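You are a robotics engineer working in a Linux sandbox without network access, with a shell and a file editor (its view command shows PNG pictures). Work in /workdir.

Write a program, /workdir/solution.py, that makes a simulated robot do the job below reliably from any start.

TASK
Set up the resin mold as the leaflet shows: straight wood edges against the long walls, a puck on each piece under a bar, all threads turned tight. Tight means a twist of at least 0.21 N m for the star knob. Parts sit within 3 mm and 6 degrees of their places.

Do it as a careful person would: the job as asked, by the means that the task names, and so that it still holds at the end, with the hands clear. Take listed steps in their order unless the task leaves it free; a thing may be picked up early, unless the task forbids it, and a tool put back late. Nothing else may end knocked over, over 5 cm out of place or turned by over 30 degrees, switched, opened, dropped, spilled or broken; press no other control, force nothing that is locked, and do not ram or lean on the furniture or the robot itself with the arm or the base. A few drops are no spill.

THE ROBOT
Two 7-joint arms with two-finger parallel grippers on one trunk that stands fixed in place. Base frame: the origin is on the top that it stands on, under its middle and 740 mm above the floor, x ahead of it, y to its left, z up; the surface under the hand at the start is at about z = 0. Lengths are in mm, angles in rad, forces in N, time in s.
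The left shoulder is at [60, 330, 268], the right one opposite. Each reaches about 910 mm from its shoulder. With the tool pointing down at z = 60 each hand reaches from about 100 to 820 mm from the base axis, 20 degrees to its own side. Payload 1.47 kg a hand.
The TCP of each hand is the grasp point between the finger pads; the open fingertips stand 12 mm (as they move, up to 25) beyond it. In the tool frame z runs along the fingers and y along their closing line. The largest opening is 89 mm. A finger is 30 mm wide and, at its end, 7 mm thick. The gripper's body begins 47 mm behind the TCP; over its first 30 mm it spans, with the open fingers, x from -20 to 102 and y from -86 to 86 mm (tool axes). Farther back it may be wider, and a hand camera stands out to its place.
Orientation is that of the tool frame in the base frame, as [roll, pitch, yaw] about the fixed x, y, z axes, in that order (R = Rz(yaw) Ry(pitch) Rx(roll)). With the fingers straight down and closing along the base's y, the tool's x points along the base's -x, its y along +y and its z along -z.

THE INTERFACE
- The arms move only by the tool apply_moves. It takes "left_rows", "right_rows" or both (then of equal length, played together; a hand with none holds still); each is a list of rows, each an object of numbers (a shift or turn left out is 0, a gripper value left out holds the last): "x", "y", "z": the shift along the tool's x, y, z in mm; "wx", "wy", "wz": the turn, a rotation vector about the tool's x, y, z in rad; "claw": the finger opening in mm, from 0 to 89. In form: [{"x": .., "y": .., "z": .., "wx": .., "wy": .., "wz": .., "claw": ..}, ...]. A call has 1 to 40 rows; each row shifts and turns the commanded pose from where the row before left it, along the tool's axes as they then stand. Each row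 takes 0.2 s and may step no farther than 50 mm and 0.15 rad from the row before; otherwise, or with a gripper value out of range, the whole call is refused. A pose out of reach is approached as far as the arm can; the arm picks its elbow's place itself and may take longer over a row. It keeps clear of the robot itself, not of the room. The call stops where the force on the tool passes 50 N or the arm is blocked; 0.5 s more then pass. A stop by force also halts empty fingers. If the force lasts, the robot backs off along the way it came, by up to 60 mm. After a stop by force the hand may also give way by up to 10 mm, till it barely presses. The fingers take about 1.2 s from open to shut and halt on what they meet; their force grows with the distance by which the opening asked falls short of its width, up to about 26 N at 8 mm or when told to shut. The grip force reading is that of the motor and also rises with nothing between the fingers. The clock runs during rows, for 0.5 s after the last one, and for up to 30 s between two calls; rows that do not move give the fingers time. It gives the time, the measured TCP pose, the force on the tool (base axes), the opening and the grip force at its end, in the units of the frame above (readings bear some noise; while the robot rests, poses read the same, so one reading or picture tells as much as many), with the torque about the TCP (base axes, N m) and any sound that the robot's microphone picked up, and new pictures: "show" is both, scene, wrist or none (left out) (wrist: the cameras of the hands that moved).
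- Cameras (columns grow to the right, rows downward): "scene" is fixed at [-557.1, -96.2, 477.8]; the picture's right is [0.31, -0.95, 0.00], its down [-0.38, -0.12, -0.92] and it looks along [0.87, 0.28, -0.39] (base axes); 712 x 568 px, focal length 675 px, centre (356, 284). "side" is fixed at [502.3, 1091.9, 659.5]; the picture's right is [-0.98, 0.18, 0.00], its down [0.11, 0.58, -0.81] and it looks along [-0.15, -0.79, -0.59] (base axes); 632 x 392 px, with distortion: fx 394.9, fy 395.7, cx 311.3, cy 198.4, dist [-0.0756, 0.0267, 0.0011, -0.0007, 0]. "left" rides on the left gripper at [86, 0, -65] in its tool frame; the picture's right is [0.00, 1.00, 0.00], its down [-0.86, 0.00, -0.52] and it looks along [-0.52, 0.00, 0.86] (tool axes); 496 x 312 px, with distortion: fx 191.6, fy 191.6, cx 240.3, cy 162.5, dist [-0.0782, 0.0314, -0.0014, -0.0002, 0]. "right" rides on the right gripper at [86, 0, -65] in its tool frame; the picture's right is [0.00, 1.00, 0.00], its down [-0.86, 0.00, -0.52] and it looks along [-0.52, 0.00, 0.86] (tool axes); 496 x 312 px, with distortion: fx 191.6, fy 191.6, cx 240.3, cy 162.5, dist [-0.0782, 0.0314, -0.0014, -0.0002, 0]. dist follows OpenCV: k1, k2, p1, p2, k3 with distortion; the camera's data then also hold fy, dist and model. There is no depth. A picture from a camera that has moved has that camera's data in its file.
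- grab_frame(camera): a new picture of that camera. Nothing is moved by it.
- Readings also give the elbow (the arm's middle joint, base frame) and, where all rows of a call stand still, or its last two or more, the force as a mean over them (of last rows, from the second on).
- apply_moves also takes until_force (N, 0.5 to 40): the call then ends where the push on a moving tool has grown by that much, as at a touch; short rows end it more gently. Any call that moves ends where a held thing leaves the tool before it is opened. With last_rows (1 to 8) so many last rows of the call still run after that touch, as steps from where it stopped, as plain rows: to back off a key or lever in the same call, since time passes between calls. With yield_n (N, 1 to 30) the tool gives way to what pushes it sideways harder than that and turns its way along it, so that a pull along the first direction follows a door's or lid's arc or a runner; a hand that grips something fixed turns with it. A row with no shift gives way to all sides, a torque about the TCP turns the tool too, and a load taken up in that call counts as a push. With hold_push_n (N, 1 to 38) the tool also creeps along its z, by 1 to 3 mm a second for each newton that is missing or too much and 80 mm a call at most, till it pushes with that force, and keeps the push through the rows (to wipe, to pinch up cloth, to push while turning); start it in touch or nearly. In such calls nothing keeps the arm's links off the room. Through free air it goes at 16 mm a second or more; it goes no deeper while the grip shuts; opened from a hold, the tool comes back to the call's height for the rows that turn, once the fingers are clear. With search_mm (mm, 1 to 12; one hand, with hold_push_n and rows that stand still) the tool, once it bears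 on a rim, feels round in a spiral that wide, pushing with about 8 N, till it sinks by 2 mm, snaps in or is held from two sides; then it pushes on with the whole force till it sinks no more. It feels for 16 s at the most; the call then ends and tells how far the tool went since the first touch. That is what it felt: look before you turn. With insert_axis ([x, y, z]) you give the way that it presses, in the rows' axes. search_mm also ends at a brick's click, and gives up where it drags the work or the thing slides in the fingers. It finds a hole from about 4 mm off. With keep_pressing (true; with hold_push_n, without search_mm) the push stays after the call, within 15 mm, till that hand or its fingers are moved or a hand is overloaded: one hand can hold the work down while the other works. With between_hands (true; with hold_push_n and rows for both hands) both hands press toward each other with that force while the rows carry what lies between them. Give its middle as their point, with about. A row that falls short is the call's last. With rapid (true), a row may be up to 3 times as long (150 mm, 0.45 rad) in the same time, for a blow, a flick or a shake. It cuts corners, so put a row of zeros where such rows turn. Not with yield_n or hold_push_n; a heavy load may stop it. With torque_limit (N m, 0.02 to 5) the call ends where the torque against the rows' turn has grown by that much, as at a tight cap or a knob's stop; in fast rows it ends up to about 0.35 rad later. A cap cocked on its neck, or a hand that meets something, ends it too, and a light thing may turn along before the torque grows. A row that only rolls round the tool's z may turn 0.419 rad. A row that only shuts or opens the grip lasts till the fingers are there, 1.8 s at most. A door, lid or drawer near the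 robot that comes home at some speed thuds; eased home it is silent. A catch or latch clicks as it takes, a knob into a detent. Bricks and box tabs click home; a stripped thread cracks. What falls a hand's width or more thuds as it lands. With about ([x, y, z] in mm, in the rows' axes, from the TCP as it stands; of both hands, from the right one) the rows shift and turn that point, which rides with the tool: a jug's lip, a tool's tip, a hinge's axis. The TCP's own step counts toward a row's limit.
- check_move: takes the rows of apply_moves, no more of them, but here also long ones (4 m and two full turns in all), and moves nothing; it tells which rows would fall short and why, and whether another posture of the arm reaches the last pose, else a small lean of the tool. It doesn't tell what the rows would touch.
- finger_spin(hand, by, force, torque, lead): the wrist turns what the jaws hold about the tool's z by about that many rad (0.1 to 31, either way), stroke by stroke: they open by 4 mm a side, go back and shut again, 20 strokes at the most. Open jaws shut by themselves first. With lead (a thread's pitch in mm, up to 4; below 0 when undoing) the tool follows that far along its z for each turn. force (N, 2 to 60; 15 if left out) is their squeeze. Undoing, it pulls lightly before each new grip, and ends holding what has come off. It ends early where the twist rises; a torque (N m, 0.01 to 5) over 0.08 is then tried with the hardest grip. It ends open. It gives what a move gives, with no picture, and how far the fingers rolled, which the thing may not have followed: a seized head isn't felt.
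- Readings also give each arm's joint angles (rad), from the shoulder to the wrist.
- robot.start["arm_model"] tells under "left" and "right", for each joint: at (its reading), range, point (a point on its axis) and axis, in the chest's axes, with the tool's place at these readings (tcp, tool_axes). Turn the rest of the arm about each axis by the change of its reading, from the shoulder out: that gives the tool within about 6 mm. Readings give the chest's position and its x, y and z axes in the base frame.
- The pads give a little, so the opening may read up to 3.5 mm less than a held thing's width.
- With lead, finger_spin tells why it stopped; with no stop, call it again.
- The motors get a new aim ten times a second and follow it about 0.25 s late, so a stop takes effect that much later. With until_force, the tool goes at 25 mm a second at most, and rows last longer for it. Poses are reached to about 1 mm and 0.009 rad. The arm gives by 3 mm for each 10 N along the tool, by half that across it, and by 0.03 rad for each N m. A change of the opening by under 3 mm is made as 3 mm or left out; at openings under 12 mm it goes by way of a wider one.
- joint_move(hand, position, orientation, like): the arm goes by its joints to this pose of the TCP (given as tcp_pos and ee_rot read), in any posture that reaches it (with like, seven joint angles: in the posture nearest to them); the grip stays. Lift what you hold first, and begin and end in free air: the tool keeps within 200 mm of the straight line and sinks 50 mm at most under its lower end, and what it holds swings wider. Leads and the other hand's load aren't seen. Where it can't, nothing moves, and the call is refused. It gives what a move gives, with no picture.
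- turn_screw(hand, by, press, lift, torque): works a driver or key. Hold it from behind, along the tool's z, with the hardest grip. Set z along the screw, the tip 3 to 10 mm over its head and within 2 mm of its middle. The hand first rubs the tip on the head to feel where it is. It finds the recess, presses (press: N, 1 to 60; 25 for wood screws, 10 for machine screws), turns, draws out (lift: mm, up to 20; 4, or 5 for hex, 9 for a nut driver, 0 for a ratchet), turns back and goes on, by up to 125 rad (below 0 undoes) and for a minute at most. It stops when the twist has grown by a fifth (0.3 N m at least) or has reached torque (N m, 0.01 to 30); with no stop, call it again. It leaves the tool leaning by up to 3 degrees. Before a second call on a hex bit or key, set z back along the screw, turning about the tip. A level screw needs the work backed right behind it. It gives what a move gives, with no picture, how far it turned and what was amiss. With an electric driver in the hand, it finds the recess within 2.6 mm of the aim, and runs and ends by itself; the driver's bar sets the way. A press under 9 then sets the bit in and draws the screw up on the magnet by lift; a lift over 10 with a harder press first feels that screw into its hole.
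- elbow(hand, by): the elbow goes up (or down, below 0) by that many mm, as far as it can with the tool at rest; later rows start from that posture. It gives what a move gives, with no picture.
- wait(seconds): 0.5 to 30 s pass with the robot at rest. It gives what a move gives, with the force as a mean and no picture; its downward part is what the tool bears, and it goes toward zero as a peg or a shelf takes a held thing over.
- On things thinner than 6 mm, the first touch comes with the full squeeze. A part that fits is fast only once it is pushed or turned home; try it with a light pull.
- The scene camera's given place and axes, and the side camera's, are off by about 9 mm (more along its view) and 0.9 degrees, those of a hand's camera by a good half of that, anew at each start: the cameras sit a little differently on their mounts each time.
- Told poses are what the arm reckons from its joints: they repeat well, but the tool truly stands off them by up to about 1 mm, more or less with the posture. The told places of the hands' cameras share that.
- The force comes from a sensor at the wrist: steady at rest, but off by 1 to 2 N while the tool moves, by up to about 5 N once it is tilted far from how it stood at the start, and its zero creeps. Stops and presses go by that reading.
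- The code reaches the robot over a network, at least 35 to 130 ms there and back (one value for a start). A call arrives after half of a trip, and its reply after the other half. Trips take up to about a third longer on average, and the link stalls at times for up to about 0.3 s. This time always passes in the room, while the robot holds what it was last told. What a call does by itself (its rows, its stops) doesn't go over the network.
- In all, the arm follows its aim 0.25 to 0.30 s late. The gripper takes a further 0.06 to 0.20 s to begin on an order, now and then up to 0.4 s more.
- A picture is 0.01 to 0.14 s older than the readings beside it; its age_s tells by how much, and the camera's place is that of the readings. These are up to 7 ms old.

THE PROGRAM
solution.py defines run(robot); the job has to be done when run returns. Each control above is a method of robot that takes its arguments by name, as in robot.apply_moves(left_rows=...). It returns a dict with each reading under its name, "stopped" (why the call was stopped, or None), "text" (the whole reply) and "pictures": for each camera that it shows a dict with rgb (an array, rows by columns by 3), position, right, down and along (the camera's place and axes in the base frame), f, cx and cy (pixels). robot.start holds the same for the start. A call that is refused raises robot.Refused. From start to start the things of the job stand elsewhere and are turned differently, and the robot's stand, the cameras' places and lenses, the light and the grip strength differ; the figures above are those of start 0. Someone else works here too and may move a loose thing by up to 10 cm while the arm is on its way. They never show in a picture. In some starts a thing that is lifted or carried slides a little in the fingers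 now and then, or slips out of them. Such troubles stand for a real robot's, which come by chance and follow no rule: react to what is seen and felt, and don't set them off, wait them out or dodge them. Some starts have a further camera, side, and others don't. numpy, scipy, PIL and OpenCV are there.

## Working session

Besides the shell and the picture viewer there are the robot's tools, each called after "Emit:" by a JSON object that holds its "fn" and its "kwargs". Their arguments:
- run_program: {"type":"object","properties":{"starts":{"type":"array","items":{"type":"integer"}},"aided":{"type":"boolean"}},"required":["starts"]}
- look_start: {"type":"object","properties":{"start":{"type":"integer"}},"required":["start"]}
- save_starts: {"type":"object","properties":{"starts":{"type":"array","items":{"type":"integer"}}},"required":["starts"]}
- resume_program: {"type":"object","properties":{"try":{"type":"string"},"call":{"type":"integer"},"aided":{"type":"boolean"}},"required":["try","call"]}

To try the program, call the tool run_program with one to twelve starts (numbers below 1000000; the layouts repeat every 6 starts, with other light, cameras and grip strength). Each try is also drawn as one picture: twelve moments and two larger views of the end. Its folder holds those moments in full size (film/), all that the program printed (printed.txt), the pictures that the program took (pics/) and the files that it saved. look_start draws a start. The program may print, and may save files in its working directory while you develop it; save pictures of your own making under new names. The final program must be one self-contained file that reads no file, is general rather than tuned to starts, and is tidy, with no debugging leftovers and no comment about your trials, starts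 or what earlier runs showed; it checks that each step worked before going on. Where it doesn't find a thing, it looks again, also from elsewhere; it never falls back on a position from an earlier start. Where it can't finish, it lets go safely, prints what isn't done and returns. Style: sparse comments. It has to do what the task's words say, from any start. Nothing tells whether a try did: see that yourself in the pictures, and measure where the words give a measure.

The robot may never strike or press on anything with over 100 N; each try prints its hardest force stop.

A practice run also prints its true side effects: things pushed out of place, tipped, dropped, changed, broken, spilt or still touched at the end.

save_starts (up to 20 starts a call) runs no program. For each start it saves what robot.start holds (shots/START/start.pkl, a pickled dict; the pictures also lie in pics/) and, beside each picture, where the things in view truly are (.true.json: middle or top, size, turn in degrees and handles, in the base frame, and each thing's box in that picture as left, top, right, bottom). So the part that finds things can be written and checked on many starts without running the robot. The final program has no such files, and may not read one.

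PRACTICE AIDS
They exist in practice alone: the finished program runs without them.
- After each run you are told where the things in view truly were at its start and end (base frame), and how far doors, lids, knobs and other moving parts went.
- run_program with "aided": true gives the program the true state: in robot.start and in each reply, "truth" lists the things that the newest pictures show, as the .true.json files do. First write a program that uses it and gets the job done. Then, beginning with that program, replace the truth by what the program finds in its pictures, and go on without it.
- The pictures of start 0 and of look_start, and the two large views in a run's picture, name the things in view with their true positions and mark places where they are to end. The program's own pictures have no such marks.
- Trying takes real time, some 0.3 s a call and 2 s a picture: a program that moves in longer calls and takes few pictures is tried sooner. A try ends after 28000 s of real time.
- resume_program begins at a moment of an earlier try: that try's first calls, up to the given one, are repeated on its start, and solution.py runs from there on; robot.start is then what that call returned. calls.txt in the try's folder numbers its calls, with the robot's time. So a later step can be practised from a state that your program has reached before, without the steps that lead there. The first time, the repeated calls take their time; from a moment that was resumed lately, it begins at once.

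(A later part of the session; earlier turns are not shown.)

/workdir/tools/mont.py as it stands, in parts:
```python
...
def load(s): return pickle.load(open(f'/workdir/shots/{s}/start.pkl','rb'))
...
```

View /workdir/view/m_scene0.png

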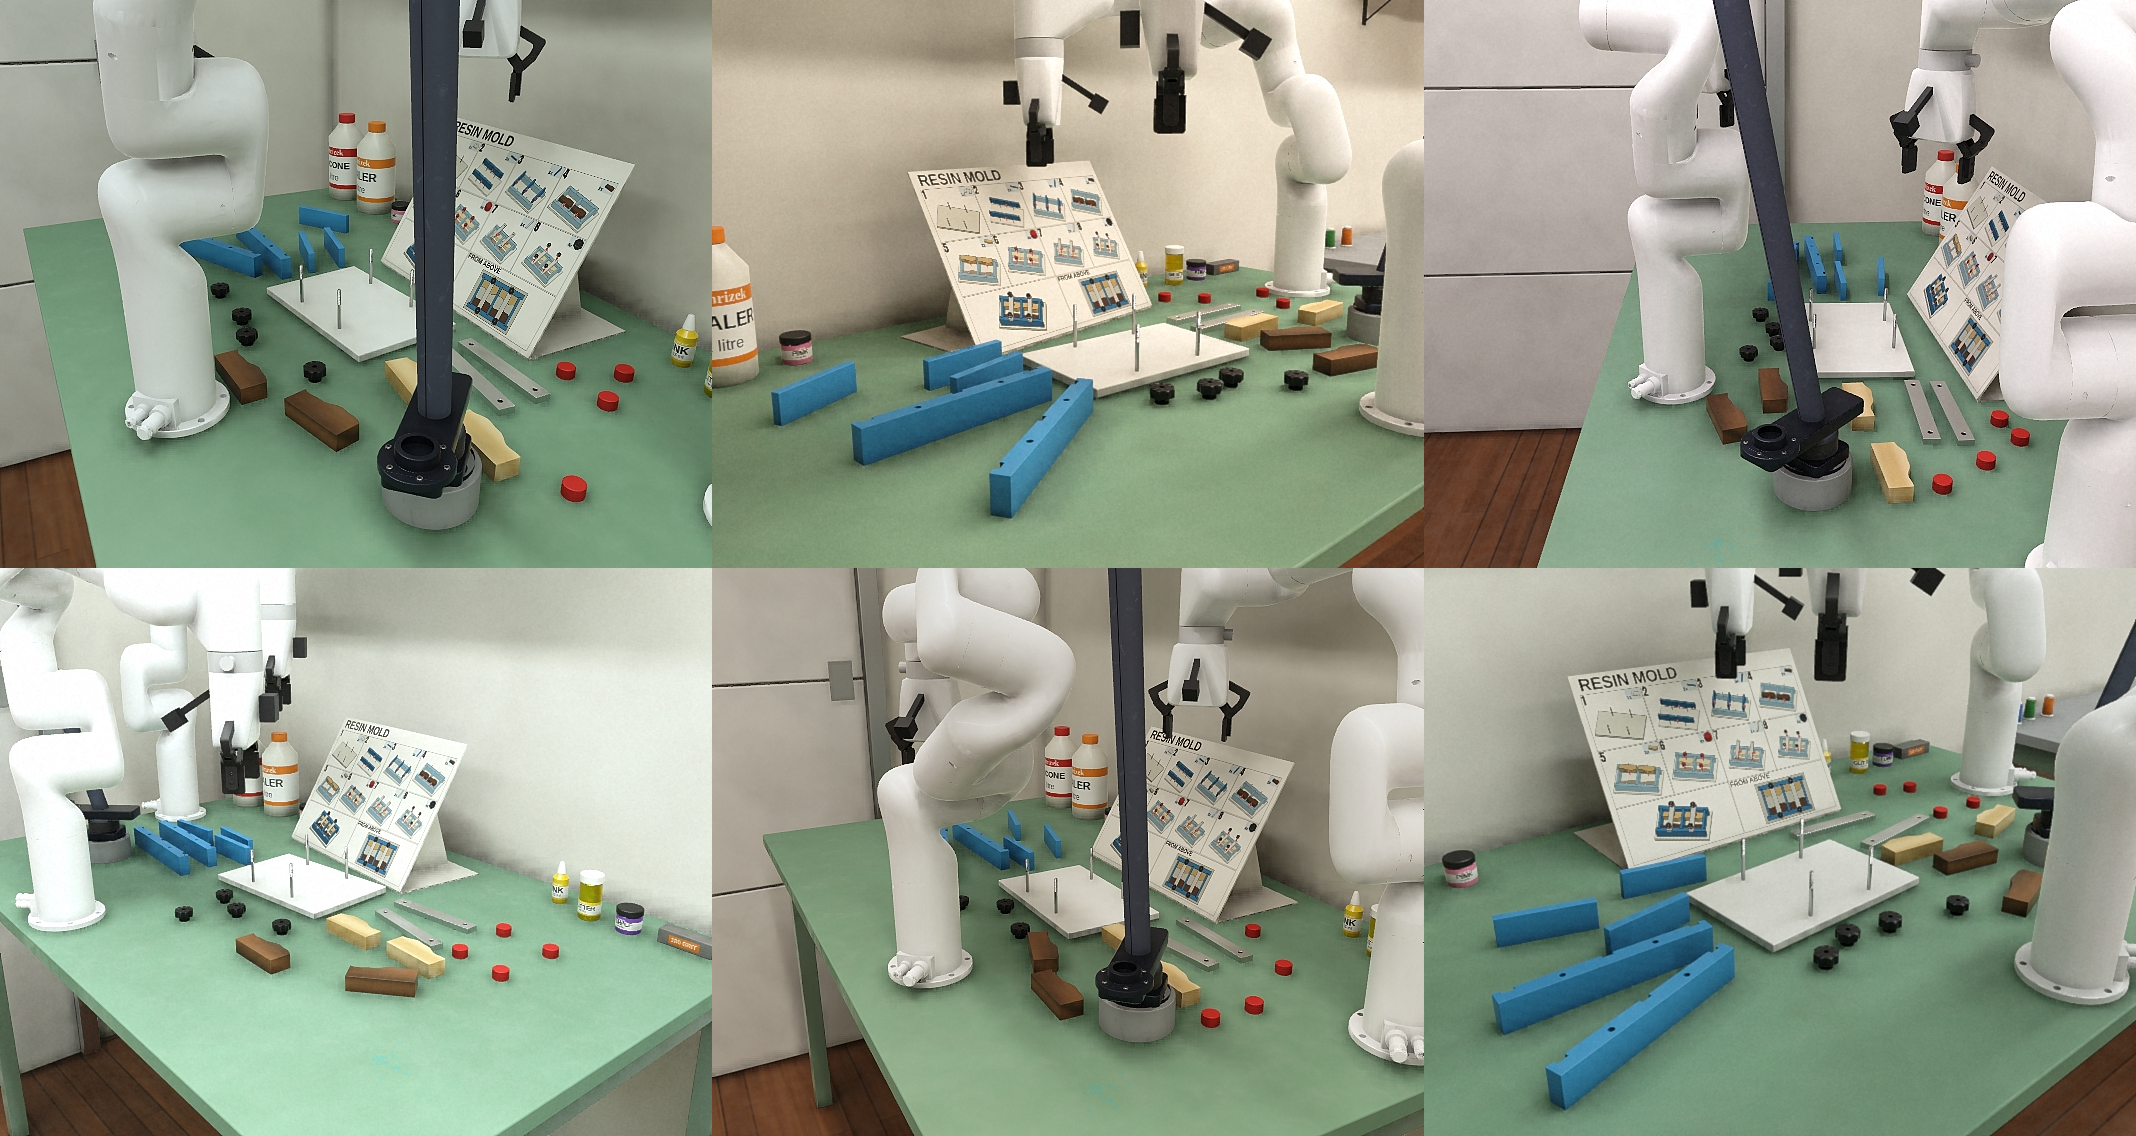

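View /workdir/view/m_scene1.png

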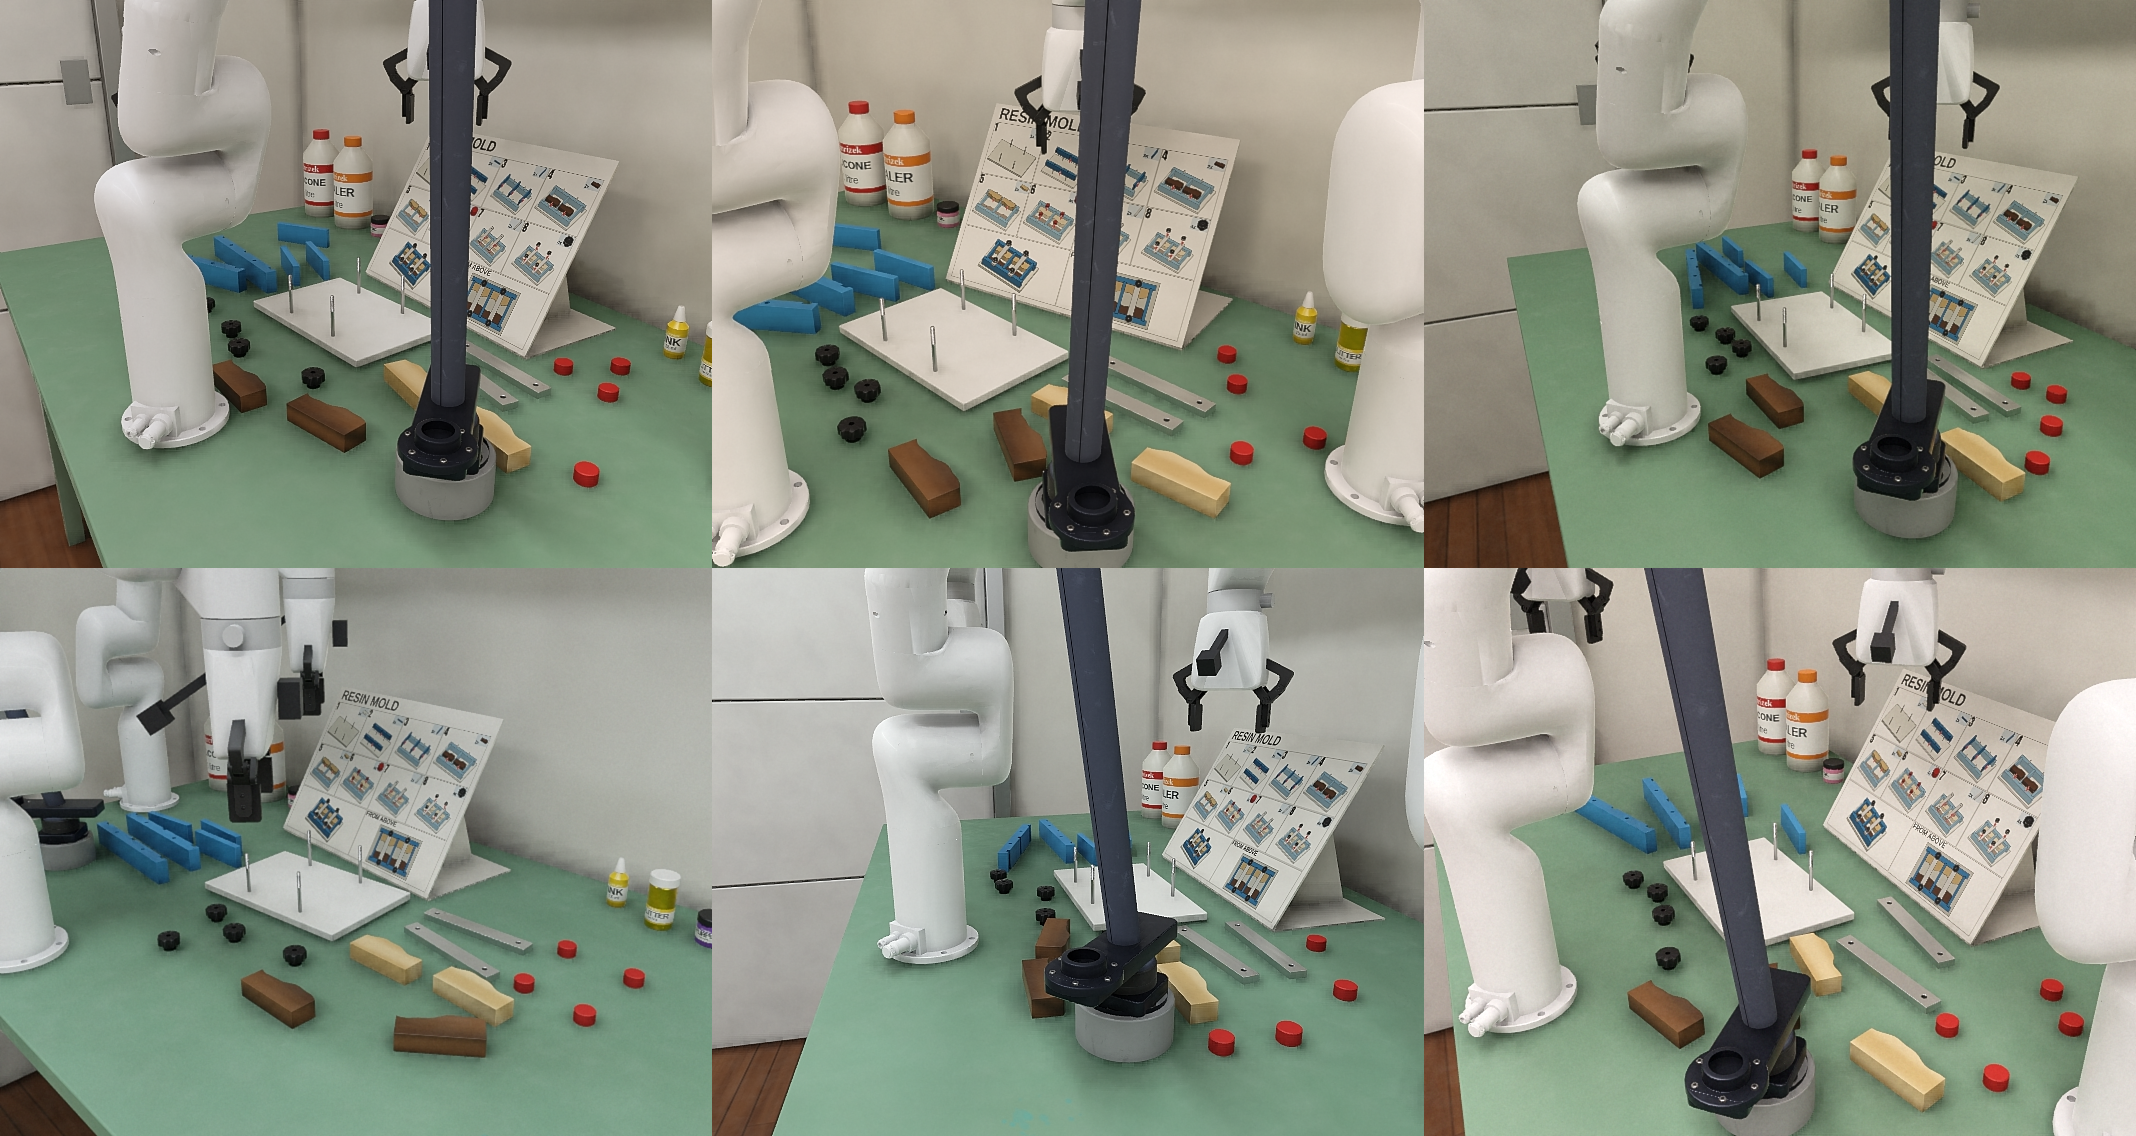

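```bash
cd /workdir; cat > tools/truth.py <<'E'
import json,glob,sys
def truth(s):
    out=[]
    for f in glob.glob(f'/workdir/shots/{s}/pics/*.true.json'):
        for t in json.load(open(f))['things']:
            t=dict(t); t.pop('box',None)
            if t not in out: out.append(t)
    return sorted(out,key=lambda t:t['name'])
if __name__=='__main__':
    import pickle
    for s in map(int,sys.argv[1:]):
        d=pickle.load(open(f'/workdir/shots/{s}/start.pkl','rb'))
        print('start',s,d['left_tcp_pos'],d['right_tcp_pos'],d['left_joint angles'],d['right_joint angles'],d['pictures']['scene']['position'],d['pictures']['side']['position'])
        print('  '+'; '.join(f"{t['name']} {t['centre'][0]:.0f},{t['centre'][1]:.0f} y{t['yaw']:.0f}" for t in truth(s)))
        print('  ',{(t['name'],tuple(t['size'])) for t in truth(s)}, {k for t in truth(s) for k in t})
E
python3 tools/truth.py 0 1 2 3 4 5 6 9
```

```text
start 0 [390.9, 507.8, 313.7] [460.8, 40.1, 346.6] [-0.745, -0.361, 0.211, 2.147, 0.075, 1.349, 2.576] [0.654, 0.25, 0.11, 1.389, -0.028, 1.504, -2.377] [-557.1  -96.2  477.8] [ 502.3 1091.9  659.5]
  clamp bar 237,-8 y-51; clamp bar 273,-42 y-45; cross wall 576,360 y-60; cross wall 615,318 y-57; cross wall 772,396 y-14; long wall 524,534 y-112; long wall 573,453 y-135; maple piece 186,60 y-142; maple piece 89,-43 y-138; mold base 388,201 y-129; red puck 289,-127 y-123; red puck 46,-141 y-111; red puck 228,-180 y-120; red puck 306,-202 y-142; walnut piece 139,281 y-133; walnut piece 80,147 y-121
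   {('mold base', (280.0, 180.0, 79.0)), ('walnut piece', (98.0, 41.0, 24.0)), ('red puck', (25.0, 25.0, 16.0)), ('long wall', (256.0, 20.0, 40.0)), ('maple piece', (98.0, 41.0, 24.0)), ('cross wall', (12.0, 124.0, 40.0)), ('clamp bar', (24.0, 168.0, 10.0))} {'centre', 'yaw', 'name', 'foot_top_z', 'tilt', 'size'}
start 1 [349.3, 302.9, 333.7] [535.7, -17.5, 281.9] [1.108, -0.885, -0.623, 2.271, -0.471, 1.644, -2.501] [0.211, 0.349, 0.459, 1.473, -0.155, 1.354, -2.461] [ 391.2 1154.4  326.6] [-669.1   48.9 1059.7]
  clamp bar 227,-69 y-45; clamp bar 262,-118 y-47; cross wall 567,288 y-31; cross wall 611,233 y-38; cross wall 765,348 y-21; long wall 470,461 y-103; long wall 576,396 y-131; maple piece 200,-10 y-134; maple piece 69,-112 y-131; mold base 384,144 y-139; red puck 253,-223 y-141; red puck 114,-189 y-150; red puck 328,-230 y-121; red puck 136,-280 y-151; walnut piece 92,153 y-150; walnut piece 143,53 y-167
   {('mold base', (280.0, 180.0, 79.0)), ('walnut piece', (98.0, 41.0, 24.0)), ('red puck', (25.0, 25.0, 16.0)), ('long wall', (256.0, 20.0, 40.0)), ('maple piece', (98.0, 41.0, 24.0)), ('cross wall', (12.0, 124.0, 40.0)), ('clamp bar', (24.0, 168.0, 10.0))} {'centre', 'yaw', 'name', 'foot_top_z', 'tilt', 'size'}
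start 2 [346.8, 539.0, 364.2] [383.4, 77.2, 332.8] [-0.918, -0.422, 0.222, 2.049, 0.091, 1.504, 2.417] [0.82, 0.145, 0.087, 1.567, -0.012, 1.429, -2.234] [-644.8 -513.6  614.1] [ 488.6 1107.8  747.9]
  clamp bar 247,-8 y-47; clamp bar 273,-42 y-45; cross wall 554,381 y-46; cross wall 629,331 y-54; cross wall 706,505 y-49; long wall 525,508 y-150; long wall 598,484 y-134; maple piece 187,61 y-134; maple piece 83,-69 y-132; mold base 371,217 y-137; red puck 297,-109 y-169; red puck 106,-127 y-166; red puck 272,-153 y-133; red puck 189,-144 y-160; walnut piece 137,189 y-133; walnut piece 33,186 y-120
   {('mold base', (280.0, 180.0, 79.0)), ('walnut piece', (98.0, 41.0, 24.0)), ('red puck', (25.0, 25.0, 16.0)), ('long wall', (256.0, 20.0, 40.0)), ('maple piece', (98.0, 41.0, 24.0)), ('cross wall', (12.0, 124.0, 40.0)), ('clamp bar', (24.0, 168.0, 10.0))} {'centre', 'yaw', 'name', 'foot_top_z', 'tilt', 'size'}
start 3 [389.1, -41.3, 335.3] [407.1, -448.5, 279.4] [0.742, 0.061, 0.106, 1.662, -0.007, 1.421, -2.29] [-0.995, -0.454, 0.557, 2.258, 0.244, 1.286, 2.588] [  663.4 -1536.1   534.9] [1320.4 -932.4  885.6]
  clamp bar 647,-344 y35; clamp bar 691,-285 y48; cross wall 271,5 y45; cross wall 267,59 y42; cross wall 159,116 y50; long wall 119,-5 y-50; long wall 159,48 y-49; maple piece 563,-375 y-45; maple piece 664,-462 y-49; mold base 440,-156 y-40; red puck 804,-346 y-61; red puck 785,-500 y-17; red puck 730,-431 y-10; red puck 868,-420 y-33; walnut piece 432,-466 y-46; walnut piece 616,-542 y-7
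   {('mold base', (280.0, 180.0, 79.0)), ('walnut piece', (98.0, 41.0, 24.0)), ('red puck', (25.0, 25.0, 16.0)), ('long wall', (256.0, 20.0, 40.0)), ('maple piece', (98.0, 41.0, 24.0)), ('cross wall', (12.0, 124.0, 40.0)), ('clamp bar', (24.0, 168.0, 10.0))} {'centre', 'yaw', 'name', 'foot_top_z', 'tilt', 'size'}
start 4 [278.6, 413.3, 259.0] [462.9, 2.5, 307.7] [-0.944, -0.979, 0.405, 2.628, 0.335, 1.457, 2.393] [0.543, 0.15, 0.161, 1.632, -0.024, 1.361, -2.433] [-891.8 -178.6  534.4] [  16.9 -204.8  985. ]
  clamp bar 229,-12 y-36; clamp bar 280,-64 y-44; cross wall 556,374 y-43; cross wall 655,332 y-60; cross wall 744,455 y-61; long wall 498,518 y-154; long wall 590,477 y-133; maple piece 213,59 y-134; maple piece 101,-29 y-133; mold base 374,197 y-134; red puck 203,-180 y-119; red puck 26,-94 y-157; red puck 324,-125 y-111; red puck 77,-146 y-106; walnut piece 143,178 y-155; walnut piece 24,116 y-137
   {('mold base', (280.0, 180.0, 79.0)), ('walnut piece', (98.0, 41.0, 24.0)), ('red puck', (25.0, 25.0, 16.0)), ('long wall', (256.0, 20.0, 40.0)), ('maple piece', (98.0, 41.0, 24.0)), ('cross wall', (12.0, 124.0, 40.0)), ('clamp bar', (24.0, 168.0, 10.0))} {'centre', 'yaw', 'name', 'foot_top_z', 'tilt', 'size'}
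start 5 [352.5, 300.0, 349.8] [509.4, -37.8, 278.3] [0.632, -0.679, -0.354, 2.238, -0.218, 1.553, -2.786] [0.134, 0.225, 0.499, 1.648, -0.11, 1.299, -2.489] [ 342.  1109.6  499.1] [-714.2 -220.5  887.8]
  clamp bar 242,-68 y-37; clamp bar 346,-83 y-50; cross wall 567,301 y-37; cross wall 579,166 y-57; cross wall 694,309 y-62; long wall 518,485 y-118; long wall 581,412 y-137; maple piece 224,13 y-142; maple piece 77,-117 y-120; mold base 380,162 y-133; red puck 161,-155 y-140; red puck 96,-212 y-113; red puck 263,-261 y-102; red puck 206,-283 y-113; walnut piece 81,147 y-117; walnut piece 146,39 y-147
   {('mold base', (280.0, 180.0, 79.0)), ('walnut piece', (98.0, 41.0, 24.0)), ('red puck', (25.0, 25.0, 16.0)), ('long wall', (256.0, 20.0, 40.0)), ('maple piece', (98.0, 41.0, 24.0)), ('cross wall', (12.0, 124.0, 40.0)), ('clamp bar', (24.0, 168.0, 10.0))} {'centre', 'yaw', 'name', 'foot_top_z', 'tilt', 'size'}
start 6 [407.5, 494.1, 272.1] [386.6, 58.3, 326.6] [-1.065, -0.374, 0.543, 2.227, 0.201, 1.243, 2.524] [0.796, 0.098, 0.079, 1.642, -0.007, 1.401, -2.265] [-584.9  -51.6  441.7] [-130.  -235.1  913.1]
  clamp bar 237,-8 y-51; clamp bar 273,-42 y-45; cross wall 576,360 y-60; cross wall 615,318 y-57; cross wall 772,396 y-14; long wall 524,534 y-112; long wall 573,452 y-135; maple piece 186,60 y-142; maple piece 89,-43 y-138; mold base 388,201 y-129; red puck 289,-127 y-123; red puck 46,-141 y-111; red puck 228,-180 y-121; red puck 306,-202 y-142; walnut piece 139,281 y-133; walnut piece 80,147 y-121
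   {('mold base', (280.0, 180.0, 79.0)), ('walnut piece', (98.0, 41.0, 24.0)), ('red puck', (25.0, 25.0, 16.0)), ('long wall', (256.0, 20.0, 40.0)), ('maple piece', (98.0, 41.0, 24.0)), ('cross wall', (12.0, 124.0, 40.0)), ('clamp bar', (24.0, 168.0, 10.0))} {'centre', 'yaw', 'name', 'foot_top_z', 'tilt', 'size'}
start 9 [455.1, -83.0, 294.4] [417.9, -485.4, 268.5] [0.801, 0.33, 0.007, 1.426, -0.002, 1.386, -2.334] [-1.18, -0.38, 0.672, 2.215, 0.246, 1.241, 2.517] [  534.8 -1202.9   494. ] [-136.2   68.4 1006.8]
  clamp bar 647,-344 y35; clamp bar 691,-285 y48; cross wall 271,5 y45; cross wall 267,59 y42; cross wall 159,116 y50; long wall 119,-5 y-50; long wall 159,48 y-49; maple piece 563,-375 y-45; maple piece 664,-462 y-49; mold base 440,-156 y-40; red puck 804,-346 y-61; red puck 785,-500 y-17; red puck 730,-431 y-10; red puck 868,-420 y-33; walnut piece 432,-466 y-46; walnut piece 616,-542 y-7
   {('mold base', (280.0, 180.0, 79.0)), ('walnut piece', (98.0, 41.0, 24.0)), ('red puck', (25.0, 25.0, 16.0)), ('long wall', (256.0, 20.0, 40.0)), ('maple piece', (98.0, 41.0, 24.0)), ('cross wall', (12.0, 124.0, 40.0)), ('clamp bar', (24.0, 168.0, 10.0))} {'centre', 'yaw', 'name', 'foot_top_z', 'tilt', 'size'}
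```

View /workdir/view/m_side0.png

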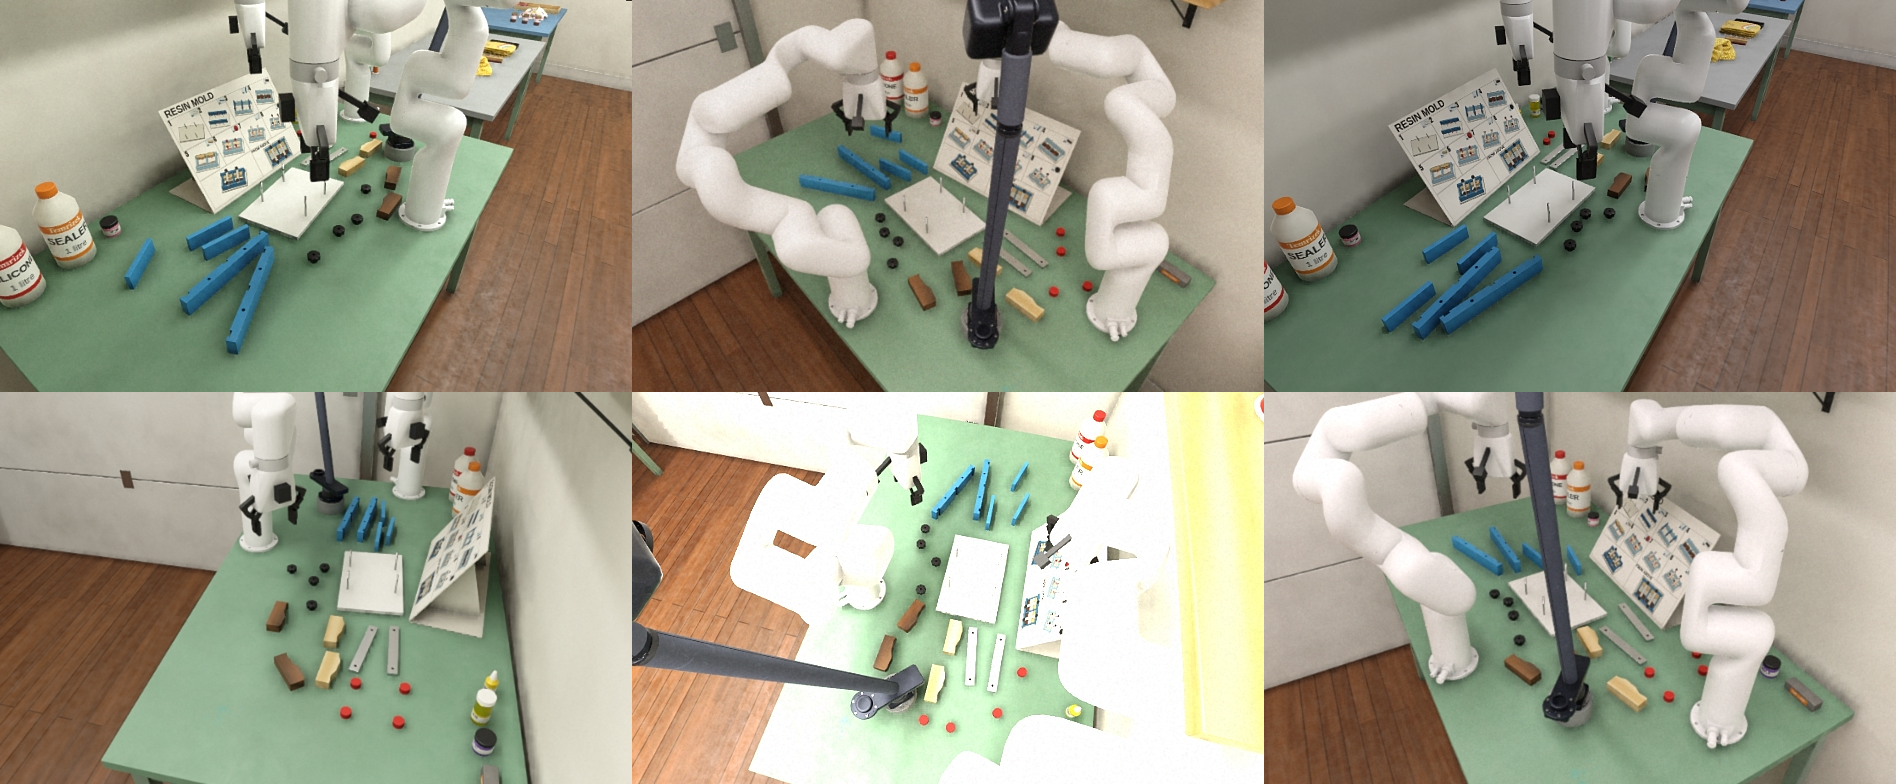

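View /workdir/view/m_left0.png

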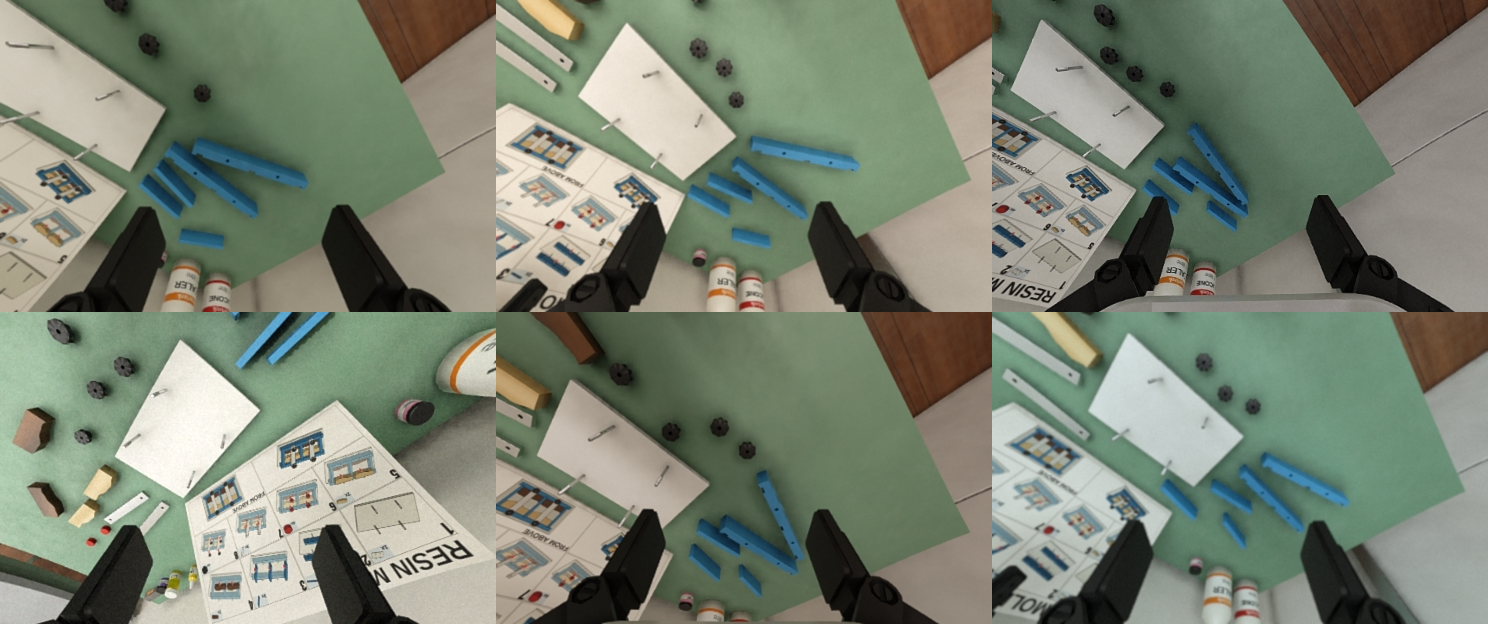

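View /workdir/view/m_right0.png

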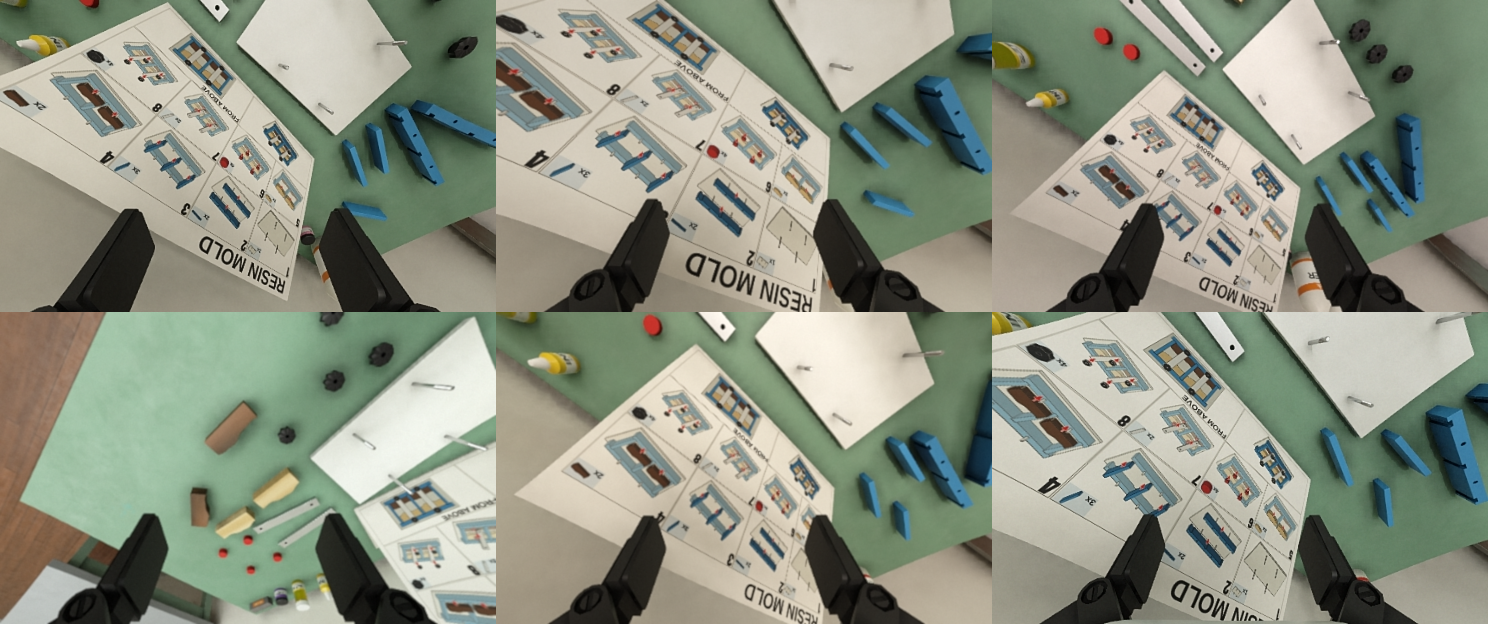

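```bash
cd /workdir; python3 - <<'E'
import pickle,numpy as np,cv2
for s in range(12):
    d=pickle.load(open(f'shots/{s}/start.pkl','rb'))
    print(s,[(c,p['f'],p.get('fy'),p['cx'],p['cy'],np.round(p.get('dist',[0]),3).tolist()) for c,p in d['pictures'].items() if c in('left','right')])
    from scipy.spatial.transform import Rotation as Ro
    for h in ('left','right'):
        R=Ro.from_euler('xyz',d[h+'_ee_rot']).as_matrix(); p=d['pictures'][h]
        print('    ',h,np.round(R.T@(p['position']-d[h+'_tcp_pos']),1),np.round(R.T@p['along'],3),np.round(R.T@p['right'],3))
def ray(p,u,v):
    K=np.array([[p['f'],0,p['cx']],[0,p.get('fy',p['f']),p['cy']],[0,0,1]])
    x=cv2.undistortPoints(np.array([[[u,v]]],float),K,np.array(p.get('dist',np.zeros(5)),float))[0,0]
    r=x[0]*p['right']+x[1]*p['down']+p['along']; return p['position'],r/np.linalg.norm(r)
def tri(rs):
    A=sum(np.eye(3)-np.outer(r,r) for o,r in rs); b=sum((np.eye(3)-np.outer(r,r))@o for o,r in rs); return np.linalg.solve(A,b)
P=pickle.load(open('shots/0/start.pkl','rb'))['pictures']
print('top right',tri([ray(P['scene'],635,164),ray(P['side'],273,68)]))
print('top left',tri([ray(P['right'],288,300),ray(P['side'],158,103)]))
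print('bot left',tri([ray(P['right'],315,158),ray(P['side'],213,212),ray(P['left'],126,190)]))
print('bot right',tri([ray(P['right'],170,3),ray(P['scene'],529,357)]))
E
```

```text
0 [('right', 191.6, 191.6, 240.3, 162.5, [-0.078, 0.031, -0.001, -0.0, 0.0]), ('left', 191.6, 191.6, 240.3, 162.5, [-0.078, 0.031, -0.001, -0.0, 0.0])]
     left [ 86.9  -0.1 -65.1] [-0.517  0.001  0.856] [-0.     1.    -0.001]
     right [ 86.    0.4 -64.9] [-0.517  0.001  0.856] [ 0.     1.    -0.001]
1 [('right', 191.6, 191.6, 240.3, 162.5, [-0.078, 0.031, -0.001, -0.0, 0.0]), ('left', 191.6, 191.6, 240.3, 162.5, [-0.078, 0.031, -0.001, -0.0, 0.0])]
     left [ 86.6   0.3 -64.7] [-0.517  0.001  0.856] [-0.     1.    -0.001]
     right [ 85.8   0.1 -64.6] [-0.518 -0.001  0.855] [-0.002  1.     0.   ]
2 [('right', 191.6, 191.6, 240.3, 162.5, [-0.078, 0.031, -0.001, -0.0, 0.0]), ('left', 191.6, 191.6, 240.3, 162.5, [-0.078, 0.031, -0.001, -0.0, 0.0])]
     left [ 86.3   0.4 -65. ] [-0.517 -0.     0.856] [0. 1. 0.]
     right [ 85.7  -0.3 -64.6] [-0.518 -0.001  0.855] [0.    1.    0.001]
3 [('right', 191.6, 191.6, 240.3, 162.5, [-0.078, 0.031, -0.001, -0.0, 0.0]), ('left', 191.6, 191.6, 240.3, 162.5, [-0.078, 0.031, -0.001, -0.0, 0.0])]
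     left [ 85.9  -0.1 -64.9] [-0.517 -0.002  0.856] [-0.003  1.     0.001]
     right [ 87.1  -0.4 -64.8] [-0.517 -0.002  0.856] [-0.003  1.     0.001]
4 [('right', 191.6, 191.6, 240.3, 162.5, [-0.078, 0.031, -0.001, -0.0, 0.0]), ('left', 191.6, 191.6, 240.3, 162.5, [-0.078, 0.031, -0.001, -0.0, 0.0])]
     left [ 86.3   0.5 -65.3] [-0.517 -0.001  0.856] [-0.001  1.     0.001]
     right [ 86.4  -0.3 -64.8] [-0.516  0.     0.857] [-0.001  1.    -0.001]
5 [('right', 191.6, 191.6, 240.3, 162.5, [-0.078, 0.031, -0.001, -0.0, 0.0]), ('left', 191.6, 191.6, 240.3, 162.5, [-0.078, 0.031, -0.001, -0.0, 0.0])]
     left [ 86.6   0.8 -65.1] [-0.517 -0.     0.856] [-0.  1.  0.]
     right [ 86.1  -0.7 -64.6] [-0.517  0.001  0.856] [ 0.001  1.    -0.   ]
6 [('right', 191.6, 191.6, 240.3, 162.5, [-0.078, 0.031, -0.001, -0.0, 0.0]), ('left', 191.6, 191.6, 240.3, 162.5, [-0.078, 0.031, -0.001, -0.0, 0.0])]
     left [ 86.8   0.9 -65.4] [-0.516  0.001  0.856] [ 0.001  1.    -0.001]
     right [ 85.6  -0.2 -64.7] [-0.516  0.001  0.857] [ 0.001  1.    -0.   ]
7 [('right', 191.6, 191.6, 240.3, 162.5, [-0.078, 0.031, -0.001, -0.0, 0.0]), ('left', 191.6, 191.6, 240.3, 162.5, [-0.078, 0.031, -0.001, -0.0, 0.0])]
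     left [ 86.3  -0.6 -65. ] [-0.516  0.001  0.857] [ 0.     1.    -0.001]
     right [ 86.7   0.3 -64.9] [-0.515  0.001  0.857] [-0.001  1.    -0.003]
8 [('right', 191.6, 191.6, 240.3, 162.5, [-0.078, 0.031, -0.001, -0.0, 0.0]), ('left', 191.6, 191.6, 240.3, 162.5, [-0.078, 0.031, -0.001, -0.0, 0.0])]
     left [ 86.    0.6 -64.9] [-0.518  0.     0.856] [-0.  1. -0.]
     right [ 86.   -0.5 -64.6] [-0.517 -0.001  0.856] [-0.     1.     0.001]
9 [('right', 191.6, 191.6, 240.3, 162.5, [-0.078, 0.031, -0.001, -0.0, 0.0]), ('left', 191.6, 191.6, 240.3, 162.5, [-0.078, 0.031, -0.001, -0.0, 0.0])]
     left [ 86.8  -0.7 -65.1] [-0.516  0.001  0.856] [-0.     1.    -0.001]
     right [ 85.9   0.8 -64.8] [-0.516  0.     0.857] [-0.  1. -0.]
10 [('right', 191.6, 191.6, 240.3, 162.5, [-0.078, 0.031, -0.001, -0.0, 0.0]), ('left', 191.6, 191.6, 240.3, 162.5, [-0.078, 0.031, -0.001, -0.0, 0.0])]
     left [ 86.4  -0.5 -65. ] [-0.517  0.002  0.856] [ 0.     1.    -0.002]
     right [ 86.9   0.5 -64.7] [-0.517  0.001  0.856] [-0.     1.    -0.001]
11 [('right', 191.6, 191.6, 240.3, 162.5, [-0.078, 0.031, -0.001, -0.0, 0.0]), ('left', 191.6, 191.6, 240.3, 162.5, [-0.078, 0.031, -0.001, -0.0, 0.0])]
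     left [ 87.1  -0.2 -65.1] [-0.515 -0.001  0.857] [-0.002  1.    -0.001]
     right [ 86.1   0.4 -64.5] [-0.517 -0.     0.856] [-0.002  1.    -0.001]
top right [ 392.34251887 -173.38488871  262.79945228]
top left [707.40310162 115.12602481 277.34108981]
bot left [607.59049167 222.97518059   7.49095625]
bot right [305.60251028 -74.78189676  11.62025969]
```

```bash
cd /workdir; mkdir -p dev; cat > dev/mini.py <<'E'
import numpy as np, cv2, pickle, time
from scipy.spatial.transform import Rotation as Ro
np.set_printoptions(precision=2, suppress=True, linewidth=160)
def unit(v): v=np.asarray(v,float); return v/np.linalg.norm(v)
def down(yaw):
    c,s=np.cos(yaw),np.sin(yaw)
    return np.array([[c,s,0],[s,-c,0],[0,0,-1.]])
CAMP=np.array([86,0,-65.]); CAMR=np.array([[0,1,0],[-.856,0,-.517],[-.517,0,.856]]).T
def cam_pose(cpos,along,toolx_hint):
    a=unit(along); d=-np.asarray(toolx_hint,float); d=unit(d-a*(d@a)); r=np.cross(d,a)
    R=np.array([r,d,a]).T@CAMR.T; R=Ro.from_matrix(R).as_matrix()
    return np.asarray(cpos)-R@CAMP,R
class B:
    def __init__(s,robot): s.r=robot; s.last=robot.start; s.shots=[]
    def pose(s,h): return np.array(s.last[h+'_tcp_pos'],float),Ro.from_euler('xyz',s.last[h+'_ee_rot']).as_matrix()
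    def rows(s,h,p,R,step=45,astep=.14,frm=None):
        p0,R0=frm or s.pose(h); rv=Ro.from_matrix(R0.T@R).as_rotvec()
        n=max(1,int(np.ceil(max(np.linalg.norm(p-p0)/step,np.linalg.norm(rv)/astep))))
        out=[]
        for i in range(n):
            Ri=R0@Ro.from_rotvec(rv*i/n).as_matrix(); d=Ri.T@(p-p0)/n
            out.append(dict(zip(('x','y','z','wx','wy','wz'),map(float,[*d,*(rv/n)]))))
        return out
    def do(s,h,rows,**k):
        t=time.time()
        s.last=s.r.apply_moves(**{h+'_rows':rows},**k)
        p,R=s.pose(h)
        print(h,'t',s.last['time_s'],'p',p,'rot',s.last[h+'_ee_rot'],'F',s.last[h+'_wrist_force'],'T',s.last[h+'_torque'],'w',s.last[h+'_gripper_width'],s.last[h+'_finger_force'],'q',s.last[h+'_joint angles'],'stop',s.last['stopped'],'real %.1f'%(time.time()-t))
        return s.last
    def go(s,h,p,R,step=45,**k):
        p=np.asarray(p,float); rows=s.rows(h,p,R,step)
        print('go',p)
        for i in range(0,len(rows),40): s.do(h,rows[i:i+40],**k)
    def shot(s,h):
        r=s.r.grab_frame(camera=h); s.shots.append((h,r)); return r
    def save(s,n='shots.pkl'): pickle.dump(s.shots,open(n,'wb'))
E
cat dev/mini.py > solution.py; cat >> solution.py <<'E'
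def run(robot):
    import os; print(os.getcwd(), os.listdir('.'), os.path.exists('/workdir/dev'))
    b=B(robot)
    BL,BR,TR,TL=map(np.array,([607.6,223,8],[305.6,-74.8,8],[392.3,-173.4,270],[707.4,115,270]))
    u=unit(BR-BL); v=unit((TL+TR)-(BL+BR)); n=unit(np.cross(u,v)); print(n)
    p,R=b.pose('right'); b.go('right',[250,-330,380],R)
    first=True
    for fv,fu in [(.72,.15),(.72,.38),(.72,.62),(.72,.85),(.45,.85),(.45,.62),(.45,.38),(.45,.15),(.17,.25),(.17,.75)]:
        c=BL+u*424*fu+v*297*fv
        a=unit(-n+np.array([0,0,-.25 if fv>.3 else -.5]))
        p,R=cam_pose(c-a*165,a,[0,0,-1])
        if first:
            b.go('left',p+[-30,30,80],R); first=False
        b.go('left',p,R)
        r=b.shot('left')
        pp,RR=b.pose('left'); pic=r['pictures']['left']; print('cam in tool',RR.T@(pic['position']-pp),RR.T@pic['along'])
    print(r.keys()); print(r['text']); print(b.last['text'])
    print(robot.check_move(left_rows=[dict(z=-900)]))
    b.save()
E
```

```text
(no output)
```

Emit:
{"fn": "run_program", "kwargs": {"starts": [0]}}

```text
start 0: the program ran to its end; ended at 22 s after 23 calls; force stops 0; side effects: none; picture: runs/003_start0/film.png
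truly, at the start (base frame, mm): mold base middle [388.0, 201.0, 40.0], turned -129.0 degrees; long wall middle [524.0, 534.0, 20.0], turned -112.0 degrees; long wall middle [573.0, 453.0, 20.0], turned -135.0 degrees; cross wall middle [576.0, 360.0, 20.0], turned -60.0 degrees; cross wall middle [615.0, 318.0, 20.0], turned -57.0 degrees; cross wall middle [772.0, 396.0, 20.0], turned -14.0 degrees; walnut piece middle [139.0, 281.0, 12.0], turned -133.0 degrees; red puck middle [289.0, -127.0, 8.0], turned -123.0 degrees; walnut piece middle [80.0, 147.0, 12.0], turned -121.0 degrees; red puck middle [46.0, -141.0, 8.0], turned -111.0 degrees; maple piece middle [186.0, 60.0, 12.0], turned -142.0 degrees; red puck middle [228.0, -180.0, 8.0], turned -120.0 degrees; maple piece middle [89.0, -43.0, 12.0], turned -138.0 degrees; red puck middle [306.0, -202.0, 8.0], turned -142.0 degrees; clamp bar middle [237.0, -8.0, 5.0], turned -51.0 degrees; clamp bar middle [273.0, -42.0, 5.0], turned -45.0 degrees
truly, at the end (base frame, mm): mold base middle [388.0, 201.0, 40.0], turned -129.0 degrees; long wall middle [524.0, 534.0, 20.0], turned -112.0 degrees; long wall middle [573.0, 453.0, 20.0], turned -135.0 degrees; cross wall middle [576.0, 360.0, 20.0], turned -60.0 degrees; cross wall middle [615.0, 318.0, 20.0], turned -57.0 degrees; cross wall middle [772.0, 396.0, 20.0], turned -14.0 degrees; walnut piece middle [139.0, 281.0, 12.0], turned -133.0 degrees; red puck middle [289.0, -127.0, 8.0], turned -123.0 degrees; walnut piece middle [80.0, 147.0, 12.0], turned -121.0 degrees; red puck middle [46.0, -141.0, 8.0], turned -111.0 degrees; maple piece middle [186.0, 60.0, 12.0], turned -142.0 degrees; red puck middle [228.0, -180.0, 8.0], turned -120.0 degrees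; maple piece middle [89.0, -43.0, 12.0], turned -138.0 degrees; red puck middle [306.0, -202.0, 8.0], turned -142.0 degrees; clamp bar middle [237.0, -8.0, 5.0], turned -51.0 degrees; clamp bar middle [273.0, -42.0, 5.0], turned -45.0 degrees
.81   9.75 198.03]
left t 16.6 p [445.3  10.7 198.3] rot [3.14, 0.344, 2.348] F [0.2, 0.2, 0.2] T [-0.01, 0.02, -0.02] w 88.7 0.1 q [-0.682, -0.276, 1.335, 2.302, 0.536, 0.618, 2.644] stop None real 0.8
cam in tool [ 86.09  -0.81 -65.15] [-0.51  0.    0.86]
go [517.27  81.2  198.03]
left t 17.9 p [517.1  80.8 198.3] rot [3.14, 0.342, 2.346] F [-0.2, 0.2, -0.3] T [-0.03, -0.06, -0.01] w 88.7 0.1 q [-1.183, -0.112, 1.641, 2.227, 0.382, 0.613, 2.539] stop None real 0.8
cam in tool [ 85.99  -0.66 -65.  ] [-0.52  0.    0.86]
go [586.71 149.67 198.03]
left t 19.4 p [586.4 148.6 196.9] rot [-3.138, 0.346, 2.347] F [-0.1, -0.1, -0.1] T [0.02, -0.03, 0.0] w 88.7 0.0 q [-1.77, -0.318, 1.979, 2.044, 0.693, 0.773, 2.161] stop None real 0.8
cam in tool [ 86.23  -0.69 -65.  ] [-0.52  0.    0.86]
go [538.05 141.08 127.5 ]
left t 20.6 p [538.8 141.8 127.6] rot [3.137, 0.199, 2.358] F [-0.4, -0.2, 0.2] T [0.04, -0.05, 0.01] w 88.7 0.1 q [-1.703, -0.386, 2.011, 2.166, 0.668, 0.723, 2.236] stop None real 0.6
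cam in tool [ 86.13  -1.08 -65.12] [-0.52 -0.    0.86]
go [387.1   -7.78 127.5 ]
left t 22.3 p [385.5  -6.9 128.8] rot [-3.141, 0.199, 2.344] F [-0.1, -0.1, 0.2] T [0.02, -0.01, -0.01] w 88.7 0.1 q [-0.864, -0.291, 1.667, 2.367, 0.515, 0.602, 2.775] stop None real 1.0
cam in tool [ 86.43  -0.88 -65.38] [-0.52  0.    0.86]
dict_keys(['stopped', 'text', 'taken', 'pictures'])
taken
time_s: 22.3
left_tcp_pos: [385.5, -6.9, 128.8]
left_ee_rot: [-3.141, 0.199, 2.344]
left_wrist_force: [-0.1, -0.1, 0.2]
left_torque: [0.02, -0.01, -0.01]
left_gripper_width: 88.7
left_finger_force: 0.1
left_joint angles: [-0.864, -0.291, 1.667, 2.367, 0.515, 0.602, 2.775]
left_elbow: [42.2, 227.9, 547.1]
right_tcp_pos: [249.5, -329.5, 379.6]
right_ee_rot: [3.142, 0.0, -3.141]
right_wrist_force: [0.0, -0.2, -0.1]
right_torque: [0.03, 0.0, 0.01]
right_gripper_width: 88.7
right_finger_force: 0.1
right_joint angles: [0.531, -0.993, -0.232, 2.306, -0.199, 1.813, -2.786]
right_elbow: [-122.0, -451.0, 471.1]
left joints allow a turn about the tool's z of: [6.109, -0.698]
chest position: [-0.1, -0.1, 268.1]
chest axes: [[1.0, 0.0, 0.0], [0.0, 1.0, 0.0], [0.0, 0.0, 1.0]]
{'stopped': None, 'text': 'left hand would fall short: row 1 (row 1: the arm is stretched; short by 379.0 mm and 0.0 rad; no clear posture reaches the last pose from here)', 'left hand would fall short': 'row 1 (row 1: the arm is stretched; short by 379.0 mm and 0.0 rad; no clear posture reaches the last pose from here)', 'pictures': {}}
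```

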